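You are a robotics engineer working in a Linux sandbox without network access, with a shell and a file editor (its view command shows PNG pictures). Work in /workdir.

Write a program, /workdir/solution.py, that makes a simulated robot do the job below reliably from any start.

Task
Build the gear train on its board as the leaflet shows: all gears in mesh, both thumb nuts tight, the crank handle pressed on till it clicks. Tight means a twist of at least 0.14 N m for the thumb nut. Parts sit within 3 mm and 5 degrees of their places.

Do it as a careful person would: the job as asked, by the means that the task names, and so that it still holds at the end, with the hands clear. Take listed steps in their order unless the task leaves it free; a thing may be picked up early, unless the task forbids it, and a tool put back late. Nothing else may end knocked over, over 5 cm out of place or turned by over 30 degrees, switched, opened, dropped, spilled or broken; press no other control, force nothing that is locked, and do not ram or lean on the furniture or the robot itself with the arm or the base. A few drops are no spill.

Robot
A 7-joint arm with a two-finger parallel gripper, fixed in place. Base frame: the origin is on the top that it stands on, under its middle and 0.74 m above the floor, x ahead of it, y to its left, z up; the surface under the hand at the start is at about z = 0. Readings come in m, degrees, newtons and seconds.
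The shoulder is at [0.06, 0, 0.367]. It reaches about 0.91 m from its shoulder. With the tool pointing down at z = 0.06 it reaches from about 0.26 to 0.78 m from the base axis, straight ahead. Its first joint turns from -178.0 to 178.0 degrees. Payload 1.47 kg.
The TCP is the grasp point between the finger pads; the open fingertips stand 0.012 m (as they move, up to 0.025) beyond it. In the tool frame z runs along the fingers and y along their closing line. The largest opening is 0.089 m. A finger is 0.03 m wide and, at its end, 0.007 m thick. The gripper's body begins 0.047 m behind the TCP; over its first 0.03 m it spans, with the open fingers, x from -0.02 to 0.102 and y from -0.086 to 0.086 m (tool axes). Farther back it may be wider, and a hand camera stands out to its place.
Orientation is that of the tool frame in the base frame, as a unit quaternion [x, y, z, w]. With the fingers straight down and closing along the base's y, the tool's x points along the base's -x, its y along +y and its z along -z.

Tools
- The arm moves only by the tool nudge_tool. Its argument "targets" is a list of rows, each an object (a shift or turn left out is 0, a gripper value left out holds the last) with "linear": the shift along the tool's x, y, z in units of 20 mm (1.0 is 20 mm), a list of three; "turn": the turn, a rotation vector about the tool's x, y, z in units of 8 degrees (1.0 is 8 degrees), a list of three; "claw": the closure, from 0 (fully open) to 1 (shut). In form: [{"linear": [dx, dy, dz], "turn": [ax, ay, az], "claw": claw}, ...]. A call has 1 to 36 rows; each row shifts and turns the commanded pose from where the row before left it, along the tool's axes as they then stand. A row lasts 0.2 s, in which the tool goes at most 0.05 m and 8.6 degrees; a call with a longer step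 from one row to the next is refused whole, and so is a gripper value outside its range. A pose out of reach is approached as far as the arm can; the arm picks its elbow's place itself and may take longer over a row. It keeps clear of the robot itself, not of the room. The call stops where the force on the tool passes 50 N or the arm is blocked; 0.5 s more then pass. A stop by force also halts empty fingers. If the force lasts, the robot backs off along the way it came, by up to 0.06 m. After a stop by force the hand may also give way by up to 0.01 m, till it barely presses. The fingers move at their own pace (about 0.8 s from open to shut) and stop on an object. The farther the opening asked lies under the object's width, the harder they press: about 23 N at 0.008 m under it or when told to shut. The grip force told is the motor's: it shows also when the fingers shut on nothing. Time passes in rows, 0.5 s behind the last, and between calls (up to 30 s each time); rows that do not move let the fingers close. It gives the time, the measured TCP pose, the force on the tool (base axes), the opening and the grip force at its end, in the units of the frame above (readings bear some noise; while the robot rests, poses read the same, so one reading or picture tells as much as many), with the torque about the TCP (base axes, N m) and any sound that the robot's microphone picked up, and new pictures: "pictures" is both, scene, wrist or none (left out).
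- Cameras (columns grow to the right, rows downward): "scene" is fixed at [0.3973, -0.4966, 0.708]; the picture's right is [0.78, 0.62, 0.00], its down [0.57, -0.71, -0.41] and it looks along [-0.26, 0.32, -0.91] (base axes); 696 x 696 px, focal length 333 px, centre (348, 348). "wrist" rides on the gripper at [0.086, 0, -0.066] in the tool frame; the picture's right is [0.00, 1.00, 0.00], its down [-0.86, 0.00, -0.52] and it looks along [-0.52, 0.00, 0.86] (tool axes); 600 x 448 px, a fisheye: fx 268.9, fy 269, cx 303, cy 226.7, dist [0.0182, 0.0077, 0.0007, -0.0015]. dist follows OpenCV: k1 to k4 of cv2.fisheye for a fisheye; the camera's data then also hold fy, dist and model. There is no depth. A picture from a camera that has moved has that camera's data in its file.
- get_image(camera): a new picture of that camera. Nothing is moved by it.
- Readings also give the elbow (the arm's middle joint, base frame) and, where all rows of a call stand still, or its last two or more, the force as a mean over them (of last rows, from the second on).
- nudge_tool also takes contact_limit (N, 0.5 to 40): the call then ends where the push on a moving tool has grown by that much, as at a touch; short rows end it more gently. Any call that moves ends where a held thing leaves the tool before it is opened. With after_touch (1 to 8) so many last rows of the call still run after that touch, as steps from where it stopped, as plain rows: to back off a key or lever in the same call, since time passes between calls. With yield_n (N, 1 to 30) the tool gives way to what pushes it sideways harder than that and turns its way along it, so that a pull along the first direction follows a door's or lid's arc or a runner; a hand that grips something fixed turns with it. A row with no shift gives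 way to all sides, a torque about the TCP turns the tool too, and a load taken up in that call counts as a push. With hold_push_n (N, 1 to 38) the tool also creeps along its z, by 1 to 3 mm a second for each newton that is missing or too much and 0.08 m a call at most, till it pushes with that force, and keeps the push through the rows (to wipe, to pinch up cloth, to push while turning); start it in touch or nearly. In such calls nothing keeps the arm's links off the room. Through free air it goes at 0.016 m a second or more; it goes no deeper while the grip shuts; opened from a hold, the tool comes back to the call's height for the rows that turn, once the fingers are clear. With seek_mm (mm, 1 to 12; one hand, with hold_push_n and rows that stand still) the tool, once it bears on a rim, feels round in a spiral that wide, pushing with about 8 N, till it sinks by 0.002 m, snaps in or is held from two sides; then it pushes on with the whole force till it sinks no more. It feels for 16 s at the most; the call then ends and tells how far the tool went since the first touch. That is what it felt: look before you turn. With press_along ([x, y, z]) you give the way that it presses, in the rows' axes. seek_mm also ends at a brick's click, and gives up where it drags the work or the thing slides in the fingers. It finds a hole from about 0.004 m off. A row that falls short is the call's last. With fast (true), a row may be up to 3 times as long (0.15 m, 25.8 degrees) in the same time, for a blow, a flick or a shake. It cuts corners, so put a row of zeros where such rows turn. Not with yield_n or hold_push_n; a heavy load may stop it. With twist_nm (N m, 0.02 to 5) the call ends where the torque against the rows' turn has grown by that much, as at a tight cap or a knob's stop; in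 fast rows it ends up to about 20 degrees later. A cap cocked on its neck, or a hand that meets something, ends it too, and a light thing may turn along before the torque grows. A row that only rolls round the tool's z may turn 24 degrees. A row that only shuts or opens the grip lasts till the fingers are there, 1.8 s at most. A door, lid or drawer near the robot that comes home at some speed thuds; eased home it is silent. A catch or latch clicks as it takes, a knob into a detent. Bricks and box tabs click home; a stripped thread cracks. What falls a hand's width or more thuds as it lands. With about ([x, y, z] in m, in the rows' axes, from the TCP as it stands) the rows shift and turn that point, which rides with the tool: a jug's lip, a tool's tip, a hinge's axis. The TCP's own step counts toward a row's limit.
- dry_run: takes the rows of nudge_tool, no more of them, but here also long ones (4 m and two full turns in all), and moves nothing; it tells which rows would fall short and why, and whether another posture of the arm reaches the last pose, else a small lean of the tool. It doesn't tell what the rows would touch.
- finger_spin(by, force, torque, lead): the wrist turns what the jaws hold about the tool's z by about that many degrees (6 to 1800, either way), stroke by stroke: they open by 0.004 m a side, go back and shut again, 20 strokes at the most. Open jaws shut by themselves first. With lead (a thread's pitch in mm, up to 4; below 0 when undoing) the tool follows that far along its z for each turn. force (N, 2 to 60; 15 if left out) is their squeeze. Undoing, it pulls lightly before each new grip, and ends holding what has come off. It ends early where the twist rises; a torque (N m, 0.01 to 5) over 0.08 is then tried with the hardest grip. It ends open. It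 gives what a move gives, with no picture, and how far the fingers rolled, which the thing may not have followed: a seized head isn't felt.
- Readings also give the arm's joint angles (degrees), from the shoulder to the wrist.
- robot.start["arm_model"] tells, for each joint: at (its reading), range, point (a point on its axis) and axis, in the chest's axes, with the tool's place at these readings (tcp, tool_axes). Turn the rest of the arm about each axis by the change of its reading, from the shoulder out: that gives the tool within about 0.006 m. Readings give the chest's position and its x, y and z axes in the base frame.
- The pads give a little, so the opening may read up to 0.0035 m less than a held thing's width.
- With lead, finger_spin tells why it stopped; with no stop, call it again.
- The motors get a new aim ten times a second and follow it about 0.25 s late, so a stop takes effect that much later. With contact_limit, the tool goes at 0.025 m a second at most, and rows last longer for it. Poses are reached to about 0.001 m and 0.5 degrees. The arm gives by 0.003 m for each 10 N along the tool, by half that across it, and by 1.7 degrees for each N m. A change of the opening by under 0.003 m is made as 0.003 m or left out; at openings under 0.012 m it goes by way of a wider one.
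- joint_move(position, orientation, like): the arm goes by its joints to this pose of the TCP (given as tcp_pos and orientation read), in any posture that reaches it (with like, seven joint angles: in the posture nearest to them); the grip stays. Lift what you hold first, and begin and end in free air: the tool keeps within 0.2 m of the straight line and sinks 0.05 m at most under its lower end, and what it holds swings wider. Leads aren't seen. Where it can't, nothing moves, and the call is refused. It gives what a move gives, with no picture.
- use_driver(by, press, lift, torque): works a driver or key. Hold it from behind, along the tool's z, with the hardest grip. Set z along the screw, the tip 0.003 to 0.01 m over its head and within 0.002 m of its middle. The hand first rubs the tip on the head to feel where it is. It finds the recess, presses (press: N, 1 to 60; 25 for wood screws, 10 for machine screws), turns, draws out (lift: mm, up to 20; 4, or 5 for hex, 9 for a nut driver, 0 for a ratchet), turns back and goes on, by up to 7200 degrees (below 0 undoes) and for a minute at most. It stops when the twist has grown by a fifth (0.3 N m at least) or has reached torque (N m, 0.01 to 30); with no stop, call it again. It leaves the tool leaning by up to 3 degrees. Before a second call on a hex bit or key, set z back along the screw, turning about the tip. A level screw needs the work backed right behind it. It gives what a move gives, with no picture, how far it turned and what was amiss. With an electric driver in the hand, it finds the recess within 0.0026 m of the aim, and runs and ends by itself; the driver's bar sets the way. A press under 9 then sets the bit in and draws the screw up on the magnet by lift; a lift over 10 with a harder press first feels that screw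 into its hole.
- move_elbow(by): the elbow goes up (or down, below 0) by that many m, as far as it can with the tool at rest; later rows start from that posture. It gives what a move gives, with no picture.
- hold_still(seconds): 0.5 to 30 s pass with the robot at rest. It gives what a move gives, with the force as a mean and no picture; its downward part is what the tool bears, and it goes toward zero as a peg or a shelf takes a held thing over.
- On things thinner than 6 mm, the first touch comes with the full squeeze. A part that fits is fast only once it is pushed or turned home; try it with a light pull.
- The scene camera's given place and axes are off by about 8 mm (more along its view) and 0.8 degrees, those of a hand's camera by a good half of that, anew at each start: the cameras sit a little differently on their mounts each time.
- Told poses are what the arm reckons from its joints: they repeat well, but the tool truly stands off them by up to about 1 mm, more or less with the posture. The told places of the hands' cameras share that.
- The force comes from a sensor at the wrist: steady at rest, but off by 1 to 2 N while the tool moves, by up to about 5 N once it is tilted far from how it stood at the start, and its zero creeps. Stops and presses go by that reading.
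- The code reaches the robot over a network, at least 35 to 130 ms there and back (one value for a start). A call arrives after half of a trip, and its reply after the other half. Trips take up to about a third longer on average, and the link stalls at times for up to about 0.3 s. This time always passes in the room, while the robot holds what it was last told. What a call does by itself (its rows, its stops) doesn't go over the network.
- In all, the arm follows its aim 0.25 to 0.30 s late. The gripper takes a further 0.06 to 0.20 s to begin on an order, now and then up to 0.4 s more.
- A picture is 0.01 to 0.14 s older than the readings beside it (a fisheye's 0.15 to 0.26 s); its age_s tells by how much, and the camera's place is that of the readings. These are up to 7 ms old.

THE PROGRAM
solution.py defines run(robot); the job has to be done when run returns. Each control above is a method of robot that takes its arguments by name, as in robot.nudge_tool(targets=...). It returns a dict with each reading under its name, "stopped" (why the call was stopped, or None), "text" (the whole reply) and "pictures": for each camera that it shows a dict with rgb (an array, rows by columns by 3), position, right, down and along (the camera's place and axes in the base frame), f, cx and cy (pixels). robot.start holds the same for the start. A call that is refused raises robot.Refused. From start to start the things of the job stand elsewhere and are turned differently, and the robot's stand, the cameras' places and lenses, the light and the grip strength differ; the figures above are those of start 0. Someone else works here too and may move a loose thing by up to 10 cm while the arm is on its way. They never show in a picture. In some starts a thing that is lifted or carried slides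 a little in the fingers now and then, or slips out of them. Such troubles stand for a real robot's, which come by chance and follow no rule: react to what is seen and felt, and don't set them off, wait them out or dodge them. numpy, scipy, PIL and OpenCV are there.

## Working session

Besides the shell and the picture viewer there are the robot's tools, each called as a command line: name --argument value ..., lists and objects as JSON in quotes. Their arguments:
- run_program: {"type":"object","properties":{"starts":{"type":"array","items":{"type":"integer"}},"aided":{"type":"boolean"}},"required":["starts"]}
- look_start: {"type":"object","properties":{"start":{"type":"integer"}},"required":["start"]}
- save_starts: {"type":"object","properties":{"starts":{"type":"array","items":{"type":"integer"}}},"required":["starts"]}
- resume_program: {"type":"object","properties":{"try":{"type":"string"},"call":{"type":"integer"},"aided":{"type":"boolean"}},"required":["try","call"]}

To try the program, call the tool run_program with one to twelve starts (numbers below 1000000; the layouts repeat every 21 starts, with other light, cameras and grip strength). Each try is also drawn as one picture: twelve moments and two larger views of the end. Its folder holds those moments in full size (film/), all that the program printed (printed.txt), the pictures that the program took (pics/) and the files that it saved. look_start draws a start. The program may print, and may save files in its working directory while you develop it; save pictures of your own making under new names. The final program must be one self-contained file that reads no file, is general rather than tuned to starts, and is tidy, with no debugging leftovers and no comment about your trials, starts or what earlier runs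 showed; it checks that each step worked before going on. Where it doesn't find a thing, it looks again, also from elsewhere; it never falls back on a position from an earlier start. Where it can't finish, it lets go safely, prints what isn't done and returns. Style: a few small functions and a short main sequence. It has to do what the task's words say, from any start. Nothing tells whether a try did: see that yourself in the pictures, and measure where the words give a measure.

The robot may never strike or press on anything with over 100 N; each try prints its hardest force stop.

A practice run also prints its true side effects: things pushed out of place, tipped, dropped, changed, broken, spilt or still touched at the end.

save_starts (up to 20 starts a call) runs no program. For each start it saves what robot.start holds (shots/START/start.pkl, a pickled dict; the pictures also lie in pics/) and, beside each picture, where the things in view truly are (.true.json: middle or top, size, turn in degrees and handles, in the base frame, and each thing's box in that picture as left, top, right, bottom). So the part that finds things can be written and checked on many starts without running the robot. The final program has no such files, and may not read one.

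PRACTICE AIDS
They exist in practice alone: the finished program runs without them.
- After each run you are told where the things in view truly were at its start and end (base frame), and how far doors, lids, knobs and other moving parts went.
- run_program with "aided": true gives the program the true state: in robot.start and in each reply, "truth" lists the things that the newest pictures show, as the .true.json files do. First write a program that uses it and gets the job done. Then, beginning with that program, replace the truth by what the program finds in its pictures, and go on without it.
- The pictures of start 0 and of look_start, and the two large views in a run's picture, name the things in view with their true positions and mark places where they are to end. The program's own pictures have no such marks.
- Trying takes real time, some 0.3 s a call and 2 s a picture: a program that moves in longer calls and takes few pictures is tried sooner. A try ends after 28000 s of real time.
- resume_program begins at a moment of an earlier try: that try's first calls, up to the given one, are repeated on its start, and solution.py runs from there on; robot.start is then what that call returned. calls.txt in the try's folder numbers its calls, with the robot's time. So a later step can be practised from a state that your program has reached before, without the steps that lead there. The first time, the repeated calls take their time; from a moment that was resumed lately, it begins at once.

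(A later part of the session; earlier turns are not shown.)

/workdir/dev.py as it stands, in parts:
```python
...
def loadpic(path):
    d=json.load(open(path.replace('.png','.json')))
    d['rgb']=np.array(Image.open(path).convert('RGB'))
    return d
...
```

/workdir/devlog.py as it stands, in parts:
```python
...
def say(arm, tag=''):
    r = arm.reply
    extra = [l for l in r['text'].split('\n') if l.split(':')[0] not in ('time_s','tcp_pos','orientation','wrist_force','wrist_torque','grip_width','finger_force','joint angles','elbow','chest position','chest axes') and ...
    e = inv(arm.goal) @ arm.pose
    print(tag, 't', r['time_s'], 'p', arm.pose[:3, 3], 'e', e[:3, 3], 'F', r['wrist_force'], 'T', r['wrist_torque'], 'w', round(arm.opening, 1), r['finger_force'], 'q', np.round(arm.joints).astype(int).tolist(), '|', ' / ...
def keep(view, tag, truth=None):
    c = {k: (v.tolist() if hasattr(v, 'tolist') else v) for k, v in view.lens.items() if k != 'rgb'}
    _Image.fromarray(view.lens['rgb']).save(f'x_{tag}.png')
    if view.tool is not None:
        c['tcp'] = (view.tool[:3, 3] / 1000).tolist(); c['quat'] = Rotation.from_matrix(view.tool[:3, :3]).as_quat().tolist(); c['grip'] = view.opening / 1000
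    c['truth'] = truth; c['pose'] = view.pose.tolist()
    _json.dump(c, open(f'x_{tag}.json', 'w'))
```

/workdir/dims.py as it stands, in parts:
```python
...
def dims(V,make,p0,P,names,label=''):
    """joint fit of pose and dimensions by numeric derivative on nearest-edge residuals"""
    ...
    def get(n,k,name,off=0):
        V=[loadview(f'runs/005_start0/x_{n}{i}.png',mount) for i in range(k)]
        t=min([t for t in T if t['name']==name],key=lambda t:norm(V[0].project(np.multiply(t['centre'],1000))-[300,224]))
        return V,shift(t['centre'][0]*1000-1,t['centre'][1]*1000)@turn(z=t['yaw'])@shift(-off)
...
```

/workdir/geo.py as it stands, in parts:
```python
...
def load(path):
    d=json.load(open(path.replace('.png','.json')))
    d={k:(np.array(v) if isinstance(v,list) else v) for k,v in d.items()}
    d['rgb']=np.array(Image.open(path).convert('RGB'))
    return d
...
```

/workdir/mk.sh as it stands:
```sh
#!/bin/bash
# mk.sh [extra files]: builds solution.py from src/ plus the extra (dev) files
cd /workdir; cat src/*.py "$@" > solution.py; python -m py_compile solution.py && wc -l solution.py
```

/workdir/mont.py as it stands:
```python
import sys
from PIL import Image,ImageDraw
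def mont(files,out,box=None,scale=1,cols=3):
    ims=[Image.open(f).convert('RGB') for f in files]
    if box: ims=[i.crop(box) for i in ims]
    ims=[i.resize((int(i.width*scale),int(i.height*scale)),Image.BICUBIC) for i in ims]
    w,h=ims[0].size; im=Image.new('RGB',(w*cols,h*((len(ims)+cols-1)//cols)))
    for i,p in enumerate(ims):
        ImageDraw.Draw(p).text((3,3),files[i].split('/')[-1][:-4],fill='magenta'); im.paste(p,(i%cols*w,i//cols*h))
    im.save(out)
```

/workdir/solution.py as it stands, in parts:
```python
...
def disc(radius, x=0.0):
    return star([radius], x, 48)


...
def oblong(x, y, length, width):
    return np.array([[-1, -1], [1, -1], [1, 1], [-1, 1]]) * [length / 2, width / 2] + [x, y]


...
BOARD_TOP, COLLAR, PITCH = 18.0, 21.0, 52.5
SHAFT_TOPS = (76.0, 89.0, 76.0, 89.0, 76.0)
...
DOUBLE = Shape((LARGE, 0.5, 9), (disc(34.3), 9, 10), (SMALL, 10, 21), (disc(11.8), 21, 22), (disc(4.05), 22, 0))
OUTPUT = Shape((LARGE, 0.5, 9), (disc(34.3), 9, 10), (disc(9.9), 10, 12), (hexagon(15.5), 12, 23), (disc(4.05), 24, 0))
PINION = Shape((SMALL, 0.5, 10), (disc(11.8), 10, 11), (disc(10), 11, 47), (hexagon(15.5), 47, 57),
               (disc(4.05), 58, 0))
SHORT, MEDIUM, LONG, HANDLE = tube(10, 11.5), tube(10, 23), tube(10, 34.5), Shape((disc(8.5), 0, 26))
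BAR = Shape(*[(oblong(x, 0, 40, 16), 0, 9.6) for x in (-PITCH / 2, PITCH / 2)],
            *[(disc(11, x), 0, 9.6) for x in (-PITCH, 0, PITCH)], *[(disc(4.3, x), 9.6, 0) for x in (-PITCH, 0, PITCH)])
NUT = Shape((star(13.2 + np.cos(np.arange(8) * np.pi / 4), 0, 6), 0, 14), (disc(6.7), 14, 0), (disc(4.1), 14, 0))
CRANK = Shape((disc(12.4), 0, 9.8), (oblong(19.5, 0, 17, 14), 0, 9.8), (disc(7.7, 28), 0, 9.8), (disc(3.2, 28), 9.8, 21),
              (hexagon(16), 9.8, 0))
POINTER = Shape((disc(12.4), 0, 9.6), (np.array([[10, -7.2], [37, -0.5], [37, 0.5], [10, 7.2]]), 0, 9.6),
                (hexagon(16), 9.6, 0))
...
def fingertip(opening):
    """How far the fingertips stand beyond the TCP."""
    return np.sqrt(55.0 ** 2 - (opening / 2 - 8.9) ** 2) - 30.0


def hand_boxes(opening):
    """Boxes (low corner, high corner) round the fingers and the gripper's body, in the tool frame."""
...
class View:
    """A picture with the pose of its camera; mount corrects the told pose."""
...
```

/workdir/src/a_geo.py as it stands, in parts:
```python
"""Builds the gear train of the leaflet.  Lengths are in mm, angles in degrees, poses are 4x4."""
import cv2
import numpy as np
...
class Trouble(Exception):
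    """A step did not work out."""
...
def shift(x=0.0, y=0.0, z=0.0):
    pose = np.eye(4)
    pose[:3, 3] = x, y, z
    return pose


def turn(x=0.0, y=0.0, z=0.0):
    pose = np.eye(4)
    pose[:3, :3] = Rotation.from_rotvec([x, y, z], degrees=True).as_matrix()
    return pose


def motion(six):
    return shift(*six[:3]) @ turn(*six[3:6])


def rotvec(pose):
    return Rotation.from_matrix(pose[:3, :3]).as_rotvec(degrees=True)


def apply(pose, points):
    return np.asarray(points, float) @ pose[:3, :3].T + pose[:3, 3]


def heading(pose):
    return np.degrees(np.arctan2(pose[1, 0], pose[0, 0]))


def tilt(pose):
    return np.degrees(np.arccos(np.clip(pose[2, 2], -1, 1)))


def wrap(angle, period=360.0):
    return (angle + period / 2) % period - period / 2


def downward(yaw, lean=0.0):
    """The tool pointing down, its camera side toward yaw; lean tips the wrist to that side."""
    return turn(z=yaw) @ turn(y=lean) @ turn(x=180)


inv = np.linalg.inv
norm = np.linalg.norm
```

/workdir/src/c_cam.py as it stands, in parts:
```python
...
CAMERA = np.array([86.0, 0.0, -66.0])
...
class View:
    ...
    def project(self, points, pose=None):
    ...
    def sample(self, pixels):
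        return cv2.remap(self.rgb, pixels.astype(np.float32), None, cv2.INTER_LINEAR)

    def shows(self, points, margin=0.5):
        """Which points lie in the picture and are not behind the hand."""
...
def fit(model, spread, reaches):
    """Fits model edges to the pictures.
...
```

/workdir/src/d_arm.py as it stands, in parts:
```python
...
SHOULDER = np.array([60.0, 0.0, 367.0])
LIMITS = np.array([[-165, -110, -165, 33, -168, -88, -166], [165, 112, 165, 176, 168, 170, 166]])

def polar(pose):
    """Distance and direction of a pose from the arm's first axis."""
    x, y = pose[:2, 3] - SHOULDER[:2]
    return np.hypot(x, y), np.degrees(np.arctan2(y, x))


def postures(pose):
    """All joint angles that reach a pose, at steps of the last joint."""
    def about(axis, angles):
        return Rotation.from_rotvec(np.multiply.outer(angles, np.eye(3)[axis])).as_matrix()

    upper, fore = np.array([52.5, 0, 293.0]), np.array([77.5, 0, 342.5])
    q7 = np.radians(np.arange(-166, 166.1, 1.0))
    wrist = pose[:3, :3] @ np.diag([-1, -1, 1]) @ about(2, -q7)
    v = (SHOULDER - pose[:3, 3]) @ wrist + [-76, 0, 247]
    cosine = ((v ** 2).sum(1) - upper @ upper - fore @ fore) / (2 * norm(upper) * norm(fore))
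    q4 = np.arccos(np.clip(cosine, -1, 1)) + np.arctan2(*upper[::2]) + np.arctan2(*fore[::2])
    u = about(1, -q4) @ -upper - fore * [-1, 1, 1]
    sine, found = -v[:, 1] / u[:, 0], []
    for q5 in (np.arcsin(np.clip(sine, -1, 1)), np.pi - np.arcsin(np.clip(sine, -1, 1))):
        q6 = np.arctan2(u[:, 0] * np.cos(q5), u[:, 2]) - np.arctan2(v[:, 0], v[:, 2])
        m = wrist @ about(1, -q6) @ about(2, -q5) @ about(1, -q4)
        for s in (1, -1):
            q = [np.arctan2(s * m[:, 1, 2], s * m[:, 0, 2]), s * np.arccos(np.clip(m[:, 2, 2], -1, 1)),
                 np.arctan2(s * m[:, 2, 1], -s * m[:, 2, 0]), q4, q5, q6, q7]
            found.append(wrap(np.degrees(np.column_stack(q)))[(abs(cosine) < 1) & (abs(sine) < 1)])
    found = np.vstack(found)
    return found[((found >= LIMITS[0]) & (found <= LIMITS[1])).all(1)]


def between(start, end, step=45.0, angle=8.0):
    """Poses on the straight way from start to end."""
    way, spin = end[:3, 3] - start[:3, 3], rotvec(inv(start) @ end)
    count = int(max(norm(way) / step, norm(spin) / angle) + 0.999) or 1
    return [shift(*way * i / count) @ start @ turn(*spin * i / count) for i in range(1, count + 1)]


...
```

```bash
cd /workdir
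python - <<'E'
s=open('src/d_arm.py').read()
i=s.index('def between(')
s=s[:i].replace("LIMITS = np.array([[-165, -110, -165, 33, -168, -88, -166], [165, 112, 165, 176, 168, 170, 166]])","LIMITS = np.array([[-165, -80, -75, 36, -100, -88, -163], [165, 112, 75, 180, 100, 170, 163]])").replace("np.arange(-166, 166.1, 1.0)","np.arange(-163, 163.1, 1.0)")+'''def strain(pose):
    """How far the elbow has to swing aside for a pose, 0 to 1; 1 also when out of reach."""
    q = np.radians(postures(pose))
    return np.abs(np.sin(q[:, 1]) * np.sin(q[:, 2])).min(initial=1.0)


def between(start, end, step=45.0, angle=8.0):
    """Poses on the straight way from start to end."""
    way, spin = end[:3, 3] - start[:3, 3], rotvec(inv(start) @ end)
    count = int(max(norm(way) / step, norm(spin) / angle) + 0.999) or 1
    return [shift(*way * i / count) @ start @ turn(*spin * i / count) for i in range(1, count + 1)]


def across(start, end):
    """Poses on a way that keeps off the robot's column and within the wrist's roll."""
    def split(pose):
        side = np.cross([0, 0, -1], pose[:3, 2])
        lean = side / (norm(side) + 1e-12) * (180 - tilt(pose))
        return np.r_[pose[:3, 3], lean, wrap(heading(turn(*-lean) @ pose) - polar(pose)[1]), polar(pose)[0]]

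    a, b, fine = split(start), split(end), []
    for t in np.linspace(0, 1, 121):
        x, y, z, *lean, roll, distance = a + t * (b - a)
        radius, azimuth = polar(shift(x, y))
        radius = max(radius, min(235, distance + 300 * t * (1 - t)))
        fine.append(shift(SHOULDER[0], 0, z) @ turn(z=azimuth) @ shift(radius) @ turn(z=-azimuth) @ turn(*lean)
                    @ downward(azimuth + roll))
    poses = [start]
    for pose, following in zip(fine, fine[1:]):
        step = inv(poses[-1]) @ following
        if norm(step[:3, 3]) > 45 or norm(rotvec(step)) > 8.3:
            poses.append(pose)
    return poses[1:] + [end]


def rows(start, poses):
    steps = [inv(a) @ b for a, b in zip([start, *poses], poses)]
    return [{"linear": (step[:3, 3] / 20).tolist(), "turn": (rotvec(step) / 8).tolist()} for step in steps]


class Arm:
    """The robot with its latest readings; goal is the pose that it was last told."""

    def __init__(self, robot):
        self.robot, self.mount = robot, np.zeros(6)
        self.read(robot.start)
        self.goal = self.pose

    def read(self, reply):
        self.reply = reply
        self.pose = shift(*np.multiply(reply["tcp_pos"], 1000))
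        self.pose[:3, :3] = Rotation.from_quat(reply["orientation"]).as_matrix()
        self.opening, self.joints = 1000 * reply["grip_width"], np.array(reply["joint angles"])
        self.force = np.array(reply["wrist_force"])

    def follow(self, poses, opening=None, **options):
        """Runs through the poses, a row each; tells whether it got to the end."""
        targets = rows(self.goal, poses)
        if opening is not None:
            targets[0]["claw"] = float(np.clip(1 - opening / 89, 0, 1))
        for i in range(0, len(targets), 36):
            self.read(self.robot.nudge_tool(targets=targets[i:i + 36], **options))
            if self.reply["stopped"] or "out of reach" in self.reply["text"]:
                self.goal = self.pose
                return False
        self.goal = poses[-1]
        return True

    def move(self, pose, step=45.0, **options):
        return self.follow(between(self.goal, pose, step), **options)

    def rise(self, by, step=45.0, **options):
        return self.move(shift(z=by) @ self.goal, step, **options)

    def grip(self, opening):
        self.follow([self.goal], opening)

    def look(self):
        self.follow([self.goal] * 2, pictures="wrist")
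        return View(self.reply["pictures"]["wrist"], self.mount, self.pose, self.opening)

    def can(self, poses):
        """Whether the arm gets through the poses without falling short."""
        poses = poses[::-(len(poses) // 36 + 1)][::-1]
        return "would fall short" not in self.robot.dry_run(targets=rows(self.goal, poses))["text"]

    def raise_elbow(self):
        if abs(np.prod(np.sin(np.radians(self.joints[1:3])))) > 0.2:
            self.read(self.robot.move_elbow(by=0.3))
'''
open('src/d_arm.py','w').write(s)
E
cat > src/e_parts.py <<'E'


# ---------------------------------------------------------------- parts and surroundings

class Kind:
    """A kind of part.  It looks the same every period degrees; the jaws take it at width, with the
    fingertips down to floor, at one of the hand's yaws (in its frame; none: at any)."""

    def __init__(self, name, shape, period, width, floor, yaws=None):
        self.name, self.shape, self.period, self.width, self.floor, self.yaws = name, shape, period, width, floor, yaws


SIXTHS, ALONG = range(0, 360, 60), (0, 180)
KINDS = {kind.name: kind for kind in (
    Kind("short spacer", SHORT, 0, 20, 1.5), Kind("medium spacer", MEDIUM, 0, 20, 9),
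    Kind("long spacer", LONG, 0, 20, 18), Kind("pinion", PINION, 60, 15.5, 48, SIXTHS),
    Kind("blue gear", DOUBLE, 60, 33.3, 11.5, range(15, 360, 30)),
    Kind("red gear", DOUBLE, 60, 33.3, 11.5, range(15, 360, 30)),
    Kind("green gear", DOUBLE, 60, 33.3, 11.5, range(15, 360, 30)),
    Kind("output gear", OUTPUT, 60, 15.5, 13.5, SIXTHS), Kind("bridge bar", BAR, 180, 22, 1.5, ALONG),
    Kind("thumb nut", NUT, 60, 25.5, 2.5, SIXTHS), Kind("crank", CRANK, 360, 25, 1.5, ALONG),
    Kind("pointer", POINTER, 360, 25, 1.5, ALONG), Kind("handle", HANDLE, 0, 17, 12))}


class Part:
    def __init__(self, kind, pose):
        self.kind, self.pose = kind, pose

    @property
    def middle(self):
        return apply(self.pose, self.kind.shape.middle)


def skin(low, high, step):
    """Points on the faces of a box."""
    grid = np.stack(np.meshgrid(*[np.linspace(a, b, int((b - a) / step) + 2) for a, b in zip(low, high)]), -1)
    return grid[((grid == low) | (grid == high)).any(-1)]


@functools.lru_cache
def hand_points(opening, margin):
    wide = [((64, -22, -100), (106, 22, -45)), ((26, -15, -150), (70, 15, -80)),
            ((-72, -35, -165), (-38, 35, -95)), ((-52, -52, -300), (52, 52, -150))]
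    grow = np.array([margin, margin, 0])
    return np.vstack([skin(low - grow, high + grow, 5 if high[2] > -48 else 12)
                      for low, high in np.vstack([hand_boxes(opening), wide])])


class Scene:
    """What stands on the table, as a map of heights."""
    CELL, LOW, SIZE = 2.0, np.array([-400.0, -1100.0]), (1100, 750)

    def __init__(self, board):
        self.board, self.loose, self.built, self.others = board, [], [], []
        self.leaflet = (-260.0, 260.0)

    def shaft(self, index, z=0.0):
        return self.board @ shift((index - 2) * PITCH, 0, z)

    def heights(self, without=None):
        grid = np.zeros(self.SIZE, np.float32)
        prisms = [(np.eye(4), oblong(-7, 50, 270, 344), 101), (shift(*SHOULDER), disc(66), 500),
                  (self.board, oblong(0, 0, 338, 120), BOARD_TOP), (self.board, oblong(0, 520, 3000, 220), 2000)]
        prisms += [(self.shaft(i), disc(5), top) for i, top in enumerate(SHAFT_TOPS)]
        left, right = self.leaflet
        prisms += [(self.board, oblong((left + right) / 2, y + 100, right - left, 200), (y - 205) * 1.56)
                   for y in range(215, 385, 8)]
        prisms += [(np.eye(4), outline, top) for outline, top in self.others]
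        for part in self.loose + self.built:
            shape = part.kind.shape
            if part is not without and tilt(part.pose) < 20:
                prisms += [(part.pose, outline, part.pose[2, 3] + top) for outline, _, top in shape.solids]
            elif part is not without:
                points = apply(part.pose, shape.rims[:, :3])
                prisms.append((np.eye(4), cv2.convexHull(np.float32(points[:, :2]))[:, 0], points[:, 2].max()))
        for pose, outline, top in sorted(prisms, key=lambda prism: prism[2]):
            cells = (outline @ pose[:2, :2].T + pose[:2, 3] - self.LOW) / self.CELL
            cv2.fillPoly(grid, [np.round(cells * 16).astype(np.int32)], float(top), shift=4)
        return grid

    def gap(self, grid, poses, points):
        """The least height of the points, carried through the poses, over what is under them."""
        points = np.vstack([apply(pose, points) for pose in poses])
        i = np.clip(np.round((points[:, :2] - self.LOW) / self.CELL).astype(int), 0, np.array(self.SIZE[::-1]) - 1)
        return (points[:, 2] - grid[i[:, 1], i[:, 0]]).min()


def grasp(kind, yaw, lean):
    """The tool's pose in the part's frame."""
    aside = np.clip(lean / 2.5, -8, 8)
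    edge = kind.floor + (15.5 - abs(aside)) * np.sin(np.radians(abs(lean)))
    return shift(z=edge) @ downward(yaw, lean) @ shift(-aside, 0, -fingertip(kind.width))
E
sed -i 's/^import cv2$/import functools\n\nimport cv2/' src/a_geo.py
cat > devtruth.py <<'E'


NAMES={'drive pinion':'pinion','hand crank':'crank','output pointer':'pointer','crank handle':'handle'}
def true_parts(things, colours=None):
    out=[]; k=0
    for t in things:
        n=NAMES.get(t['name'],t['name'])
        if n=='double gear': n=(colours or ['blue','red','green'])[k]+' gear'; k+=1
        if n not in KINDS: continue
        c=np.multiply(t['centre'],1000); K=KINDS[n]
        if t['tilt']>60 and n=='handle': P=shift(c[0],c[1],8.5)@turn(z=t['yaw'])@turn(y=-90)@shift(z=-13)
        else: P=shift(c[0],c[1],t['foot_top_z'][0]*1000)@turn(z=t['yaw'])@shift(-{'crank':11.5,'pointer':11.75}.get(n,0))
        out.append(Part(K,P))
    return out
E
cat > t.py <<'E'
from dev import *
exec(open('devtruth.py').read())
B=pickle.load(open('boards.pkl','rb'))
t0=time.time()
for s in range(21):
    T=json.load(open(f'shots/{s}/pics/000_scene.true.json'))['things']
    sc=Scene(shift(B[s][0]*1000,B[s][1]*1000)@turn(z=B[s][2])); sc.loose=true_parts(T); sc.leaflet=(-215,215)
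    msg=[]
    for p in sc.loose:
        k=p.kind; g=sc.heights(p); best=None
        if k.name=='handle': P=shift(*p.middle[:2])@turn(z=heading(p.pose@turn(y=90))); k=Kind('h',HANDLE,180,17,1.5,ALONG)
        else: P=p.pose
        for lean in (0,5,-5,10,-10,15,-15,20,-20,25,-25,30,-30,35,-35,40,-40,-45,-50):
            for yaw in (k.yaws or range(0,360,15)):
                G=P@grasp(k,yaw,lean)
                if sc.gap(g,[G],hand_points(k.width+12,2))>0.3 and strain(G)<0.6 and strain(shift(z=70)@G)<0.7: best=(lean,yaw); break
            if best: break
        if not best or best[0]: msg.append((p.kind.name,int(polar(P)[0]),best))
    print(s,msg)
print(time.time()-t0,len(hand_points(30,2)))
E
python t.py
```

```text
0 [('red gear', 161, (10, 45))]
1 [('pointer', 791, None)]
2 [('red gear', 151, (10, 15)), ('pointer', 793, (-40, 0)), ('thumb nut', 769, None)]
3 [('red gear', 150, (10, 45)), ('medium spacer', 771, (15, 345)), ('handle', 746, None)]
4 [('red gear', 182, (5, 15)), ('pointer', 744, (10, 180))]
5 [('short spacer', 795, (25, 105)), ('medium spacer', 784, (20, 0)), ('medium spacer', 745, (10, 90))]
6 [('red gear', 162, (10, 45)), ('medium spacer', 147, (-25, 240)), ('pointer', 414, None)]
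7 [('blue gear', 822, (35, 255)), ('green gear', 721, (5, 165)), ('bridge bar', 273, None), ('thumb nut', 151, (10, 60))]
8 [('red gear', 183, (5, 15))]
9 []
10 [('red gear', 130, (15, 15)), ('thumb nut', 756, (15, 120))]
11 [('red gear', 174, (5, 165)), ('medium spacer', 368, (30, 315)), ('long spacer', 734, (5, 0)), ('crank', 773, (20, 0))]
12 [('red gear', 137, (15, 45)), ('medium spacer', 767, (15, 135)), ('long spacer', 650, None), ('pointer', 767, None), ('handle', 659, (5, 0))]
13 [('red gear', 123, (20, 15)), ('crank', 765, None)]
14 [('red gear', 170, (5, 15)), ('crank', 140, None), ('thumb nut', 716, (5, 240))]
15 [('crank', 149, (-45, 180))]
16 [('thumb nut', 633, (5, 180))]
17 [('red gear', 177, (5, 15)), ('pointer', 719, (5, 0))]
18 [('bridge bar', 269, None), ('pointer', 770, (-35, 0)), ('thumb nut', 732, (5, 0))]
19 [('red gear', 141, (15, 15)), ('medium spacer', 739, (10, 150)), ('long spacer', 784, (20, 210))]
20 [('short spacer', 169, (5, 0))]
2.9350345134735107 5196
```

```bash
cd /workdir; python - <<'E'
s=open('src/e_parts.py').read()
i=s.index('class Kind:'); j=s.index('class Part:')
s=s[:i]+'''Hold = collections.namedtuple("Hold", "width floor yaws x", defaults=(range(0, 360, 15), 0.0))
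Hold.__doc__ = "The jaws close to width at x, the fingertips down to floor, the hand at one of the yaws."
Kind = collections.namedtuple("Kind", "name shape period holds")
Kind.__doc__ = "A kind of part; it looks the same every period degrees.  Its first hold is the one to fit it by."

SIXTHS, ALONG = range(0, 360, 60), (0, 180)
ASKEW = [yaw + off for yaw in ALONG for off in (-10, 0, 10)]
CROSSWISE = [yaw + 90 for yaw in ASKEW]
KINDS = {kind.name: kind for kind in (
    Kind("short spacer", SHORT, 15, [Hold(20, 1.5)]),
    Kind("medium spacer", MEDIUM, 15, [Hold(20, 9)]),
    Kind("long spacer", LONG, 15, [Hold(20, 18)]),
    Kind("handle", HANDLE, 15, [Hold(17, 12)]),
    Kind("pinion", PINION, 60, [Hold(15.5, 48, SIXTHS), Hold(20, 34)]),
    *[Kind(colour + " gear", DOUBLE, 60, [Hold(33.3, 11.5, range(15, 360, 30))]) for colour in ("blue", "red", "green")],
    Kind("output gear", OUTPUT, 60, [Hold(15.5, 13.5, SIXTHS), Hold(17.5, 13.5)]),
    Kind("bridge bar", BAR, 180, [Hold(22, 1.5, ALONG)] + [Hold(22, 1.5, ASKEW, x) for x in (0, -PITCH, PITCH)]),
    Kind("thumb nut", NUT, 60, [Hold(25.5, 2.5, SIXTHS), Hold(27, 2.5)]),
    Kind("crank", CRANK, 360, [Hold(25, 1.5, ALONG), Hold(6.4, 11.5, x=28)]),
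    Kind("pointer", POINTER, 360, [Hold(25, 1.5, ALONG), Hold(25, 1.5, [y + off for y in ASKEW for off in (-14, 14)]),
                                   Hold(49, 1.5, CROSSWISE, 12)]))}


'''+s[j:]
i=s.index('def grasp(')
s=s[:i]+'''def grasp(hold, yaw, lean):
    """The tool's pose in the frame that the part rests in."""
    aside = np.clip(lean / 2.5, -9, 9)
    edge = hold.floor + (15.5 - abs(aside)) * np.sin(np.radians(abs(lean)))
    return shift(hold.x, 0, edge) @ downward(yaw, lean) @ shift(-aside, 0, -fingertip(hold.width))
'''
open('src/e_parts.py','w').write(s)
E
sed -i 's/^import functools$/import collections\nimport functools/' src/a_geo.py
cat > t.py <<'E'
from dev import *
exec(open('devtruth.py').read())
B=pickle.load(open('boards.pkl','rb'))
t0=time.time()
for s in range(21):
    T=json.load(open(f'shots/{s}/pics/000_scene.true.json'))['things']
    sc=Scene(shift(B[s][0]*1000,B[s][1]*1000)@turn(z=B[s][2])); sc.loose=true_parts(T); sc.leaflet=(-215,215)
    msg=[]
    for p in sc.loose:
        k=p.kind; g=sc.heights(p); best=None; holds=k.holds
        if k.name=='handle': P=shift(*p.middle[:2])@turn(z=heading(p.pose@turn(y=90))); holds=[Hold(17,1.5,ASKEW),Hold(26,1.5,CROSSWISE)]
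        else: P=p.pose
        for lean in (0,5,-5,10,-10,15,-15,20,-20,25,-25,30,-30,35,-35,40,-40,-45,-50):
            for hi,h in enumerate(holds):
              for yaw in h.yaws:
                G=P@grasp(h,yaw,lean)
                if not best and sc.gap(g,[G],hand_points(h.width+10,2))>0.3 and strain(G)<0.6 and strain(shift(z=70)@G)<0.7: best=(lean,hi,yaw,int(wrap(heading(G)-polar(G)[1])))
            if best: break
        if not best or abs(best[0])>15 or best[1]: msg.append((p.kind.name,int(polar(P)[0]),apply(inv(sc.board),p.middle)[:2].round().tolist(),best))
    print(s,msg)
print(time.time()-t0,len(hand_points(30,2)))
E
python t.py
```

```text
0 []
1 [('pointer', 791, [551.0, 116.0], (25, 2, 80, 177))]
2 [('pointer', 793, [405.0, 175.0], (25, 1, 204, 155)), ('thumb nut', 769, [283.0, 298.0], (-45, 1, 270, 60))]
3 [('handle', 746, [450.0, 212.0], (10, 1, 270, -169))]
4 []
5 [('short spacer', 795, [450.0, 43.0], (25, 0, 105, 163)), ('medium spacer', 784, [453.0, -9.0], (20, 0, 0, 165))]
6 [('medium spacer', 147, [-57.0, -90.0], (-25, 0, 240, 174)), ('pointer', 414, [23.0, 180.0], (0, 2, 260, -171))]
7 [('blue gear', 822, [-408.0, 218.0], (35, 0, 255, 163)), ('bridge bar', 273, [27.0, -211.0], (0, 3, -10, -70))]
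8 []
9 []
10 []
11 [('medium spacer', 368, [50.0, 71.0], (30, 0, 315, 41)), ('crank', 773, [523.0, 49.0], (10, 1, 0, -163))]
12 [('long spacer', 650, [230.0, 299.0], None), ('pointer', 767, [528.0, 79.0], (15, 2, 80, 164))]
13 [('red gear', 123, [-256.0, -94.0], (20, 0, 15, -33)), ('crank', 765, [497.0, 116.0], (15, 1, 255, 172))]
14 [('crank', 140, [25.0, -172.0], None)]
15 [('crank', 149, [75.0, -173.0], (5, 1, 0, 6))]
16 []
17 [('pointer', 719, [490.0, 63.0], (0, 2, 80, -56))]
18 [('bridge bar', 269, [-12.0, -74.0], None), ('pointer', 770, [480.0, 72.0], (20, 1, 204, 147))]
19 [('long spacer', 784, [524.0, -6.0], (20, 0, 210, 161))]
20 []
4.024935960769653 5196
```

```bash
cd /workdir; cat > src/f_moves.py <<'E'


# ---------------------------------------------------------------- getting about

def reachable(pose, limit=0.7):
    return abs(wrap(heading(pose) - polar(pose)[1])) < 152 and strain(pose) < limit


def route(arm, scene, target, opening, load=None, margin=12):
    """The lowest way to a pose that clears everything; load is points carried with the hand."""
    grid, start = scene.heights(), arm.goal
    points = hand_points(round(opening), margin)
    if load is not None:
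        points = np.vstack([points] + [load + [x, y, 0] for x in (-margin, margin) for y in (-margin, margin)])
    for height in np.arange(min(start[2, 3], target[2, 3]), 420, 15):
        up, over = (shift(z=max(height - pose[2, 3], 0)) @ pose for pose in (start, target))
        way = across(up, over)
        fine = [pose for a, b in zip([up] + way, way) for pose in between(a, b, 16)]
        if scene.gap(grid, [up] + fine, points) > margin:
            poses = between(start, up) + [up] + way + [over] + between(over, target)
            if arm.can(poses):
                return poses
    return None


def travel(arm, scene, target, opening=None, load=None):
    if polar(target)[0] > 235:
        arm.raise_elbow()
    poses = route(arm, scene, target, max(arm.opening, opening or 0), load)
    if poses is None or not arm.follow(poses, opening):
        raise Trouble("the way is barred")


def viewpoints(scene, point, distance, slant=0.0, toward=None):
    """Poses that put the point in the middle of the picture, from slant degrees off the vertical."""
    grid, eye = scene.heights(), CAMERA + distance * np.array([-0.517, 0, 0.856])
    azimuth = polar(shift(*point))[1]
    wanted = 0 if toward is None else wrap(toward - azimuth)
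    choices = itertools.product(range(-50, 30, 10), wanted + np.arange(-180, 180, 20))
    for lean, roll in sorted(choices, key=lambda c: abs(c[0] + 31 - slant) + abs(c[1] - wanted) / (6 if toward is None else 2)):
        pose = shift(*point) @ downward(azimuth + roll, lean) @ shift(*-eye)
        if polar(pose)[0] > 170 and reachable(pose, 0.3) and scene.gap(grid, [pose], hand_points(89, 12)) > 13:
            yield pose


def view_of(arm, scene, point, distance, slant=0.0, toward=None):
    for pose in itertools.islice(viewpoints(scene, point, distance, slant, toward), 4):
        with contextlib.suppress(Trouble):
            travel(arm, scene, pose, 89)
            return arm.look()
    return None
E
sed -i 's/^import functools$/import contextlib\nimport functools\nimport itertools/' src/a_geo.py
cat > src/g_find.py <<'E'


# ---------------------------------------------------------------- finding the board

def plan_view(view, frame, low, high, cell):
    """The picture laid onto the plane of frame: colours, what is seen, and the points."""
    x, y = np.meshgrid(np.arange(low[0], high[0], cell), np.arange(low[1], high[1], cell))
    points = apply(frame, np.dstack([x, y, 0 * x]))
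    seen = view.shows(points[::3, ::3], 3) & (apply(inv(view.pose), points[::3, ::3])[..., 2] > 0)
    return view.sample(view.project(points)), np.kron(seen, np.ones((3, 3), bool))[:len(x), :len(x[0])], points


def spot_board(view):
    """Places that look like the board, a grey slab with wood around it; the best first."""
    colours, seen, points = plan_view(view, shift(z=BOARD_TOP), (-150, -850), (850, 850), 5)
    warmth = np.log((colours[..., 0] + 3) / (colours[..., 2] + 3))
    wood = np.percentile(warmth[seen & (colours.sum(-1) > 120)], 88)
    grey, wooden = np.float32(seen & (warmth < wood - 0.35)), np.float32(seen & (abs(warmth - wood) < 0.25))
    x, y = np.meshgrid(*[np.arange(-42, 43) * 5.0] * 2)
    best, yaws = np.zeros_like(grey), np.zeros_like(grey)
    for yaw in range(-180, 0, 3):
        c, s = np.cos(np.radians(yaw)), np.sin(np.radians(yaw))
        beyond = np.maximum(abs(c * x + s * y) - 169, abs(c * y - s * x) - 60)
        rim, ring = np.float32((beyond < -3) & (beyond > -30)), np.float32((beyond > 5) & (beyond < 30))
        score = cv2.filter2D(grey, -1, rim / rim.sum()) * cv2.filter2D(wooden, -1, ring / ring.sum())
        yaws[score > best], best = yaw, np.maximum(best, score)
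    found = []
    for _ in range(2):
        i = np.unravel_index(best.argmax(), best.shape)
        pose = shift(*points[i][:2]) @ turn(z=yaws[i])
        found.append((best[i], pose if apply(inv(pose), SHOULDER)[1] < 0 else pose @ turn(z=180)))
        best[norm(points - points[i], axis=-1) < 200] = 0
    return found


def calibrate(arm, board):
    """Looks at the board from all sides and fits its pose together with the camera's mount."""
    scene, (distance, azimuth) = Scene(board), polar(board)
    views = []
    for roll, height, lean in ((-120, 190, 0), (-60, 230, 0), (0, 170, 0), (0, 230, -20), (60, 230, 0), (120, 190, 0)):
        spot = shift(SHOULDER[0]) @ turn(z=azimuth) @ shift(max(distance, 270 - 3 * lean), 0, height)
        with contextlib.suppress(Trouble):
            travel(arm, scene, spot @ downward(roll, lean), 89)
            views.append(arm.look())
    results = []
    for guess in (board, board @ turn(z=180)):
        x, share = fit(lambda x: [(v, v.told @ motion(x[:6]), guess @ motion(x[6:]), board_edges) for v in views],
                       [6, 6, 8, 0.7, 0.7, 0.7, 15, 15, 0.3, 0.05, 0.05, 3], [24, 20, 16, 12, 8, 6, 4, 3, 2, 1.5, 1.5])
        results.append((share, x[:6], guess @ motion(x[6:])))
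    share, mount, pose = max(results, key=lambda result: result[0])
    print('calibrate', [round(r[0], 2) for r in results], mount, pose[:3, 3], heading(pose))  # DEV
    for i, v in enumerate(views): v.pose = v.told @ motion(mount); keep(v, f'cal{i}')  # DEV
    if share < 0.5:
        return None
    arm.mount = mount
    return shift(*pose[:2, 3]) @ turn(z=heading(pose))


def find_board(arm):
    spots = spot_board(View(arm.robot.start["pictures"]["scene"]))
    for score, pose in spots:
        print('spot', score, pose[:2, 3], heading(pose))  # DEV
        board = calibrate(arm, pose) if score > 0.2 else None
        if board is not None:
            return board
    raise Trouble("the board was not found")
E
cat > t.py <<'E'
from dev import *
B=pickle.load(open('boards.pkl','rb'))
t0=time.time()
for s in list(range(23))+[42]:
    v=View(loadpic(f'shots/{s}/pics/000_scene.png')); f=spot_board(v); b=B[s%21]
    print(s,[(round(float(a),2),(p[:2,3]-np.multiply(b[:2],1000)).round().tolist(),round(heading(p)-b[2],1)) for a,p in f])
print(time.time()-t0)
E
python t.py
```

```text
0 [(0.97, [-2.0, -2.0], np.float64(0.0)), (0.5, [-212.0, 303.0], np.float64(180.0))]
1 [(1.0, [-1.0, -2.0], np.float64(-0.0)), (0.54, [-411.0, 513.0], np.float64(90.0))]
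2 [(0.99, [-0.0, -1.0], np.float64(0.0)), (0.8, [-410.0, -71.0], np.float64(180.0))]
3 [(0.98, [-3.0, -1.0], np.float64(0.0)), (0.5, [-273.0, 199.0], np.float64(-90.0))]
4 [(0.99, [-4.0, -0.0], np.float64(0.0)), (0.68, [-414.0, -650.0], np.float64(177.0))]
5 [(0.83, [-5.0, -2.0], np.float64(0.0)), (0.54, [280.0, 33.0], np.float64(0.0))]
6 [(0.9, [-1.0, -5.0], np.float64(0.0)), (0.53, [-221.0, 170.0], np.float64(180.0))]
7 [(0.99, [-0.0, -0.0], np.float64(0.0)), (0.75, [-410.0, 90.0], np.float64(180.0))]
8 [(0.93, [-3.0, 3.0], np.float64(-1.5)), (0.51, [-198.0, 203.0], np.float64(-1.5))]
9 [(0.99, [-0.0, 4.0], np.float64(0.0)), (0.63, [-410.0, -181.0], np.float64(177.0))]
10 [(0.97, [1.0, 1.0], np.float64(0.0)), (0.52, [-164.0, 251.0], np.float64(180.0))]
11 [(0.95, [1.0, -4.0], np.float64(0.0)), (0.68, [-414.0, -644.0], np.float64(177.0))]
12 [(0.96, [-0.0, -2.0], np.float64(0.0)), (0.61, [-410.0, -57.0], np.float64(177.0))]
13 [(0.99, [1.0, -0.0], np.float64(0.0)), (0.74, [-414.0, -650.0], np.float64(180.0))]
14 [(0.88, [-2.0, -8.0], np.float64(0.0)), (0.59, [283.0, -63.0], np.float64(0.0))]
15 [(0.93, [-1.0, -1.0], np.float64(0.0)), (0.53, [-276.0, 129.0], np.float64(90.0))]
16 [(0.99, [-1.0, 1.0], np.float64(-1.5)), (0.75, [-406.0, -124.0], np.float64(178.5))]
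17 [(0.99, [-3.0, -1.0], np.float64(-1.5)), (0.53, [-418.0, -686.0], np.float64(178.5))]
18 [(0.85, [-0.0, 1.0], np.float64(-1.5)), (0.53, [-455.0, 481.0], np.float64(91.5))]
19 [(0.99, [-3.0, -2.0], np.float64(0.0)), (0.5, [262.0, -7.0], np.float64(-3.0))]
20 [(0.88, [-0.0, -1.0], np.float64(-0.0)), (0.6, [540.0, -551.0], np.float64(-3.0))]
21 [(0.88, [-2.0, -17.0], np.float64(-3.0)), (0.49, [-402.0, 518.0], np.float64(177.0))]
22 [(0.96, [-11.0, -12.0], np.float64(-0.0)), (0.52, [-251.0, -82.0], np.float64(-45.0))]
42 [(0.97, [3.0, -7.0], np.float64(0.0)), (0.66, [-402.0, -697.0], np.float64(177.0))]
9.706176042556763
```

```bash
cd /workdir; sed -i 's/(-150, -850), (850, 850), 5)/(-50, -800), (850, 800), 5)/; s/^    found = \[\]\n    for _ in range(2)/XX/' src/g_find.py; python - <<'E'
s=open('src/g_find.py').read()
s=s.replace("""    found = []
    for _ in range(2):""","""    best[(points[..., 0] < 80) | (norm(points[..., :2], axis=-1) > 700)], found = 0, []
    for _ in range(2):""")
open('src/g_find.py','w').write(s)
E
cat > e2.py <<'E'
def run(robot):
    arm=Arm(robot)
    board=find_board(arm)
    scene=Scene(board)
    np.save('board.npy',board); np.save('mount.npy',arm.mount)
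    spots=[(x,-130) for x in (0,-240,-470)]+[(x,150) for x in (-470,-240,0,240,480)]+[(x,-130) for x in (480,240)]
    for i,(x,y) in enumerate(spots):
        v=view_of(arm,scene,apply(board,[x,y,0]),270)
        if v is None: print('no view',x,y); continue
        say(arm,f'view {x} {y} lean {180-tilt(arm.pose):.0f}'); keep(v,f's{i}')
E
./mk.sh devlog.py e2.py
```

```text
654 solution.py
```

run_program --starts '[2,14]'

```text
start 2: the program ran to its end; ended at 77 s after 54 calls; force stops 0; side effects: none; picture: runs/009_start2/film.png
truly, at the start (base frame, m): drive pinion middle [0.373, -0.166, 0.029], turned -30.0 degrees; double gear middle [0.488, 0.08, 0.011], turned -105.0 degrees; double gear middle [0.2, -0.058, 0.011], turned -39.0 degrees; double gear middle [0.269, 0.083, 0.011], turned -21.0 degrees; output gear middle [0.338, -0.041, 0.012], turned -75.0 degrees; short spacer middle [0.28, -0.585, 0.006], turned 176.0 degrees; short spacer middle [0.233, -0.659, 0.006], turned 76.0 degrees; medium spacer middle [0.151, -0.305, 0.012], turned -170.0 degrees; medium spacer middle [0.299, -0.544, 0.012], turned -128.0 degrees; long spacer middle [0.433, -0.382, 0.017], turned -26.0 degrees; bridge bar middle [0.12, -0.491, 0.005], turned -96.0 degrees; hand crank middle [0.186, -0.58, 0.011], turned 153.0 degrees; output pointer middle [0.435, -0.708, 0.005], turned -110.0 degrees; thumb nut middle [0.399, -0.258, 0.007], turned -34.0 degrees; thumb nut middle [0.558, -0.587, 0.007], turned 100.0 degrees; crank handle middle [0.424, -0.483, 0.009], turned 143.0 degrees
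truly, at the end (base frame, m): drive pinion middle [0.373, -0.166, 0.029], turned -30.0 degrees; double gear middle [0.488, 0.08, 0.011], turned -105.0 degrees; double gear middle [0.2, -0.058, 0.011], turned -39.0 degrees; double gear middle [0.269, 0.083, 0.011], turned -21.0 degrees; output gear middle [0.338, -0.041, 0.012], turned -75.0 degrees; short spacer middle [0.28, -0.585, 0.006], turned 176.0 degrees; short spacer middle [0.233, -0.659, 0.006], turned 76.0 degrees; medium spacer middle [0.151, -0.305, 0.012], turned -170.0 degrees; medium spacer middle [0.299, -0.544, 0.012], turned -128.0 degrees; long spacer middle [0.433, -0.382, 0.017], turned -26.0 degrees; bridge bar middle [0.12, -0.491, 0.005], turned -96.0 degrees; hand crank middle [0.186, -0.58, 0.011], turned 153.0 degrees; output pointer middle [0.435, -0.708, 0.005], turned -110.0 degrees; thumb nut middle [0.399, -0.258, 0.007], turned -34.0 degrees; thumb nut middle [0.558, -0.587, 0.007], turned 100.0 degrees; crank handle middle [0.424, -0.483, 0.009], turned 143.0 degrees
spot 0.9915368 [ 260. -305.] -89.99999999999999
calibrate [np.float64(0.86), np.float64(0.54)] [-1.54  1.77 -3.26  0.18  0.16 -0.08] [ 261.02 -299.58   -0.06] -90.05279069902646
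view 0 -130 lean 30 t 32.6 p [ 147.1 -267.3  169.2] e [-0.13  0.06  0.61] F [0.3, 0.1, -0.1] T [-0.02, 0.07, -0.02] w 88.8 0.0 q [-66, -25, 1, 175, -67, 25, 113] | mean force: [0.4, 0.12, -0.12]
view -240 -130 lean 10 t 37.4 p [ 193.9 -111.4  152.6] e [ 0.06 -0.27  0.71] F [0.1, 0.2, -0.1] T [-0.02, 0.02, 0.0] w 88.8 0.1 q [-22, -37, -25, 178, -20, 49, 14] | mean force: [0.23, 0.17, -0.03]
view -470 -130 lean 30 t 42.7 p [ 96.5 178.6 169.6] e [ 0.14 -0.15  0.31] F [0.2, 0.6, -0.1] T [-0.08, -0.01, -0.03] w 88.8 0.1 q [95, -33, 14, 176, -23, 53, 135] | mean force: [0.21, 0.7, -0.09]
view -470 150 lean 30 t 47.7 p [378.8 154.6 169.4] e [-0.26 -0.12  0.3 ] F [0.4, 0.3, 0.0] T [-0.05, 0.03, 0.0] w 88.8 0.1 q [91, -80, -90, 166, -114, 63, 61] | mean force: [0.28, 0.27, 0.01]
view -240 150 lean 30 t 53.9 p [375.2 -53.7 169.6] e [-0.44  0.11 -0.03] F [0.2, 0.3, 0.2] T [-0.06, 0.02, -0.01] w 88.8 0.1 q [16, -12, -40, 160, -138, 0, 122] | mean force: [0.14, 0.42, 0.2]
view 0 150 lean 30 t 57.6 p [ 383.4 -276.3  169.4] e [-0.25  0.13  0.31] F [0.1, 0.3, -0.1] T [-0.06, 0.0, 0.0] w 88.8 0.0 q [71, -12, -124, 145, -111, 2, 95] | mean force: [0.12, 0.47, -0.08]
view 240 150 lean 30 t 61.4 p [ 390.7 -509.6  169.9] e [ 0.01  0.44 -0.12] F [-0.1, 0.2, -0.1] T [-0.06, -0.03, 0.02] w 88.8 0.0 q [78, -38, -137, 115, -77, 18, 57] | mean force: [0.11, 0.33, 0.05]
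view 480 150 lean 30 t 66.7 p [ 395.2 -746.5  170.2] e [-0.19  0.41 -0.58] F [0.3, 0.1, 0.0] T [-0.03, 0.05, 0.0] w 88.8 0.0 q [101, -70, -152, 49, -37, 37, 15] | mean force: [0.07, 0.27, 0.02]
view 480 -130 lean 30 t 71.6 p [ 126.3 -743.   169.5] e [-0.62  0.97 -0.02] F [0.2, 0.2, -0.3] T [-0.07, 0.03, -0.01] w 88.8 0.0 q [78, -51, -158, 83, -37, 21, 23] | mean force: [0.28, 0.37, -0.17]
view 240 -130 lean 30 t 76.5 p [ 125.6 -503.4  169.5] e [-0.39  0.46  0.12] F [0.3, 0.5, 0.0] T [-0.07, 0.05, -0.01] w 88.8 0.0 q [57, -20, -149, 134, -87, 3, 72] | mean force: [0.27, 0.41, 0.04]

start 14: the program ran to its end; ended at 101 s after 60 calls; force stops 0; side effects: none; picture: runs/009_start14/film.png
truly, at the start (base frame, m): drive pinion middle [0.42, -0.05, 0.029], turned 40.0 degrees; double gear middle [0.435, 0.291, 0.011], turned -68.0 degrees; double gear middle [0.169, 0.131, 0.011], turned -7.0 degrees; double gear middle [0.218, 0.3, 0.011], turned 17.0 degrees; output gear middle [0.393, 0.101, 0.012], turned 170.0 degrees; short spacer middle [0.127, -0.554, 0.006], turned 150.0 degrees; short spacer middle [0.229, -0.384, 0.006], turned 89.0 degrees; medium spacer middle [0.419, -0.159, 0.012], turned -33.0 degrees; medium spacer middle [0.364, -0.395, 0.012], turned 77.0 degrees; long spacer middle [0.098, -0.46, 0.017], turned 34.0 degrees; bridge bar middle [0.408, -0.267, 0.005], turned 48.0 degrees; hand crank middle [0.08, -0.137, 0.011], turned -178.0 degrees; output pointer middle [0.461, -0.417, 0.005], turned 19.0 degrees; thumb nut middle [0.424, -0.514, 0.007], turned -60.0 degrees; thumb nut middle [0.274, -0.684, 0.007], turned -166.0 degrees; crank handle middle [0.262, -0.43, 0.009], turned -62.0 degrees
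truly, at the end (base frame, m): drive pinion middle [0.42, -0.05, 0.029], turned 40.0 degrees; double gear middle [0.435, 0.291, 0.011], turned -68.0 degrees; double gear middle [0.169, 0.131, 0.011], turned -7.0 degrees; double gear middle [0.218, 0.3, 0.011], turned 17.0 degrees; output gear middle [0.393, 0.101, 0.012], turned 170.0 degrees; short spacer middle [0.127, -0.554, 0.006], turned 150.0 degrees; short spacer middle [0.229, -0.384, 0.006], turned 89.0 degrees; medium spacer middle [0.419, -0.159, 0.012], turned -33.0 degrees; medium spacer middle [0.364, -0.395, 0.012], turned 77.0 degrees; long spacer middle [0.098, -0.46, 0.017], turned 34.0 degrees; bridge bar middle [0.408, -0.267, 0.005], turned 48.0 degrees; hand crank middle [0.08, -0.137, 0.011], turned -178.0 degrees; output pointer middle [0.461, -0.417, 0.005], turned 19.0 degrees; thumb nut middle [0.424, -0.514, 0.007], turned -60.0 degrees; thumb nut middle [0.274, -0.684, 0.007], turned -166.0 degrees; crank handle middle [0.262, -0.43, 0.009], turned -62.0 degrees
spot 0.8807531 [ 250. -120.] -89.99999999999999
calibrate [np.float64(0.87), np.float64(0.44)] [-3.55  1.61  2.25  0.17  0.07  0.12] [ 261.38 -149.36    0.14] -90.05389303941506
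view 0 -130 lean 30 t 49.8 p [ 167.1 -140.4  169.7] e [-0.59 -1.06 -0.23] F [0.7, -0.3, -0.7] T [0.03, 0.14, -0.05] w 88.8 0.0 q [-55, -28, 30, 171, -9, 56, 140] | mean force: [0.71, -0.27, -0.7]
view -240 -130 lean 50 t 56.0 p [ 98.5 175.3 147.4] e [ 0.96 -0.54  0.82] F [0.2, 0.2, 0.8] T [0.07, 0.08, 0.02] w 88.8 0.0 q [74, 10, 19, 148, -16, 73, 176] | mean force: [0.2, 0.16, 0.83]
view -470 -130 lean 30 t 63.5 p [124.4 284.2 170.3] e [-0.74  0.74 -1.01] F [0.2, -0.6, 0.5] T [0.03, 0.01, 0.03] w 88.8 0.0 q [99, -22, -46, 170, -123, 3, 97] | mean force: [0.2, -0.64, 0.44]
view -470 150 lean 30 t 68.6 p [385.4 295.3 169.9] e [-0.25  0.83 -0.27] F [-0.1, -0.6, 0.9] T [0.03, 0.04, 0.05] w 88.8 0.0 q [148, -17, -118, 144, -106, 7, 87] | mean force: [-0.04, -0.51, 0.84]
view -240 150 lean 30 t 74.1 p [376.8  81.  169.9] e [ 0.12  0.52 -0.06] F [-0.1, -0.1, 1.1] T [-0.01, 0.07, 0.05] w 88.8 0.0 q [62, -24, -69, 165, -114, 11, 87] | mean force: [-0.08, -0.24, 1.0]
view 0 150 lean 30 t 79.1 p [ 378.5 -136.5  169.4] e [0.5  0.91 0.74] F [-0.1, 0.0, 1.1] T [0.02, 0.08, 0.04] w 88.8 0.1 q [28, -13, -68, 158, -122, 3, 102] | mean force: [-0.07, 0.01, 1.1]
view 240 150 lean 30 t 84.7 p [ 386.6 -364.   169.1] e [0.31 1.16 0.98] F [0.1, 0.0, 0.8] T [0.04, 0.07, 0.03] w 88.8 0.1 q [81, -19, -139, 136, -93, 5, 76] | mean force: [0.11, 0.01, 0.71]
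view 480 150 lean 30 t 90.0 p [ 393.4 -598.7  169.3] e [0.37 0.31 0.78] F [0.1, 0.0, 0.6] T [0.03, 0.05, 0.02] w 88.8 0.0 q [88, -45, -146, 98, -59, 20, 40] | mean force: [0.06, 0.06, 0.54]
view 480 -130 lean 30 t 95.3 p [ 126.7 -594.1  169.4] e [0.46 0.27 0.72] F [0.1, 0.1, 0.2] T [0.01, 0.03, 0.01] w 88.8 0.0 q [64, -31, -153, 119, -65, 9, 51] | mean force: [0.14, 0.14, 0.24]
view 240 -130 lean 30 t 101.0 p [ 126.4 -354.2  169.3] e [ 0.47 -1.62  0.84] F [0.2, 0.0, 0.3] T [0.02, 0.04, 0.0] w 88.8 0.1 q [57, 2, -136, 147, -176, -4, 176] | mean force: [0.2, 0.05, 0.3]
```

```bash
cd /workdir; python -c "
from mont import mont
mont([f'runs/009_start2/x_s{i}.png' for i in (0,2,4,5,6,7)]+[f'runs/009_start14/x_s{i}.png' for i in (0,5,6)],'v/a.png',scale=1,cols=3)
"
```

```text
(no output)
```

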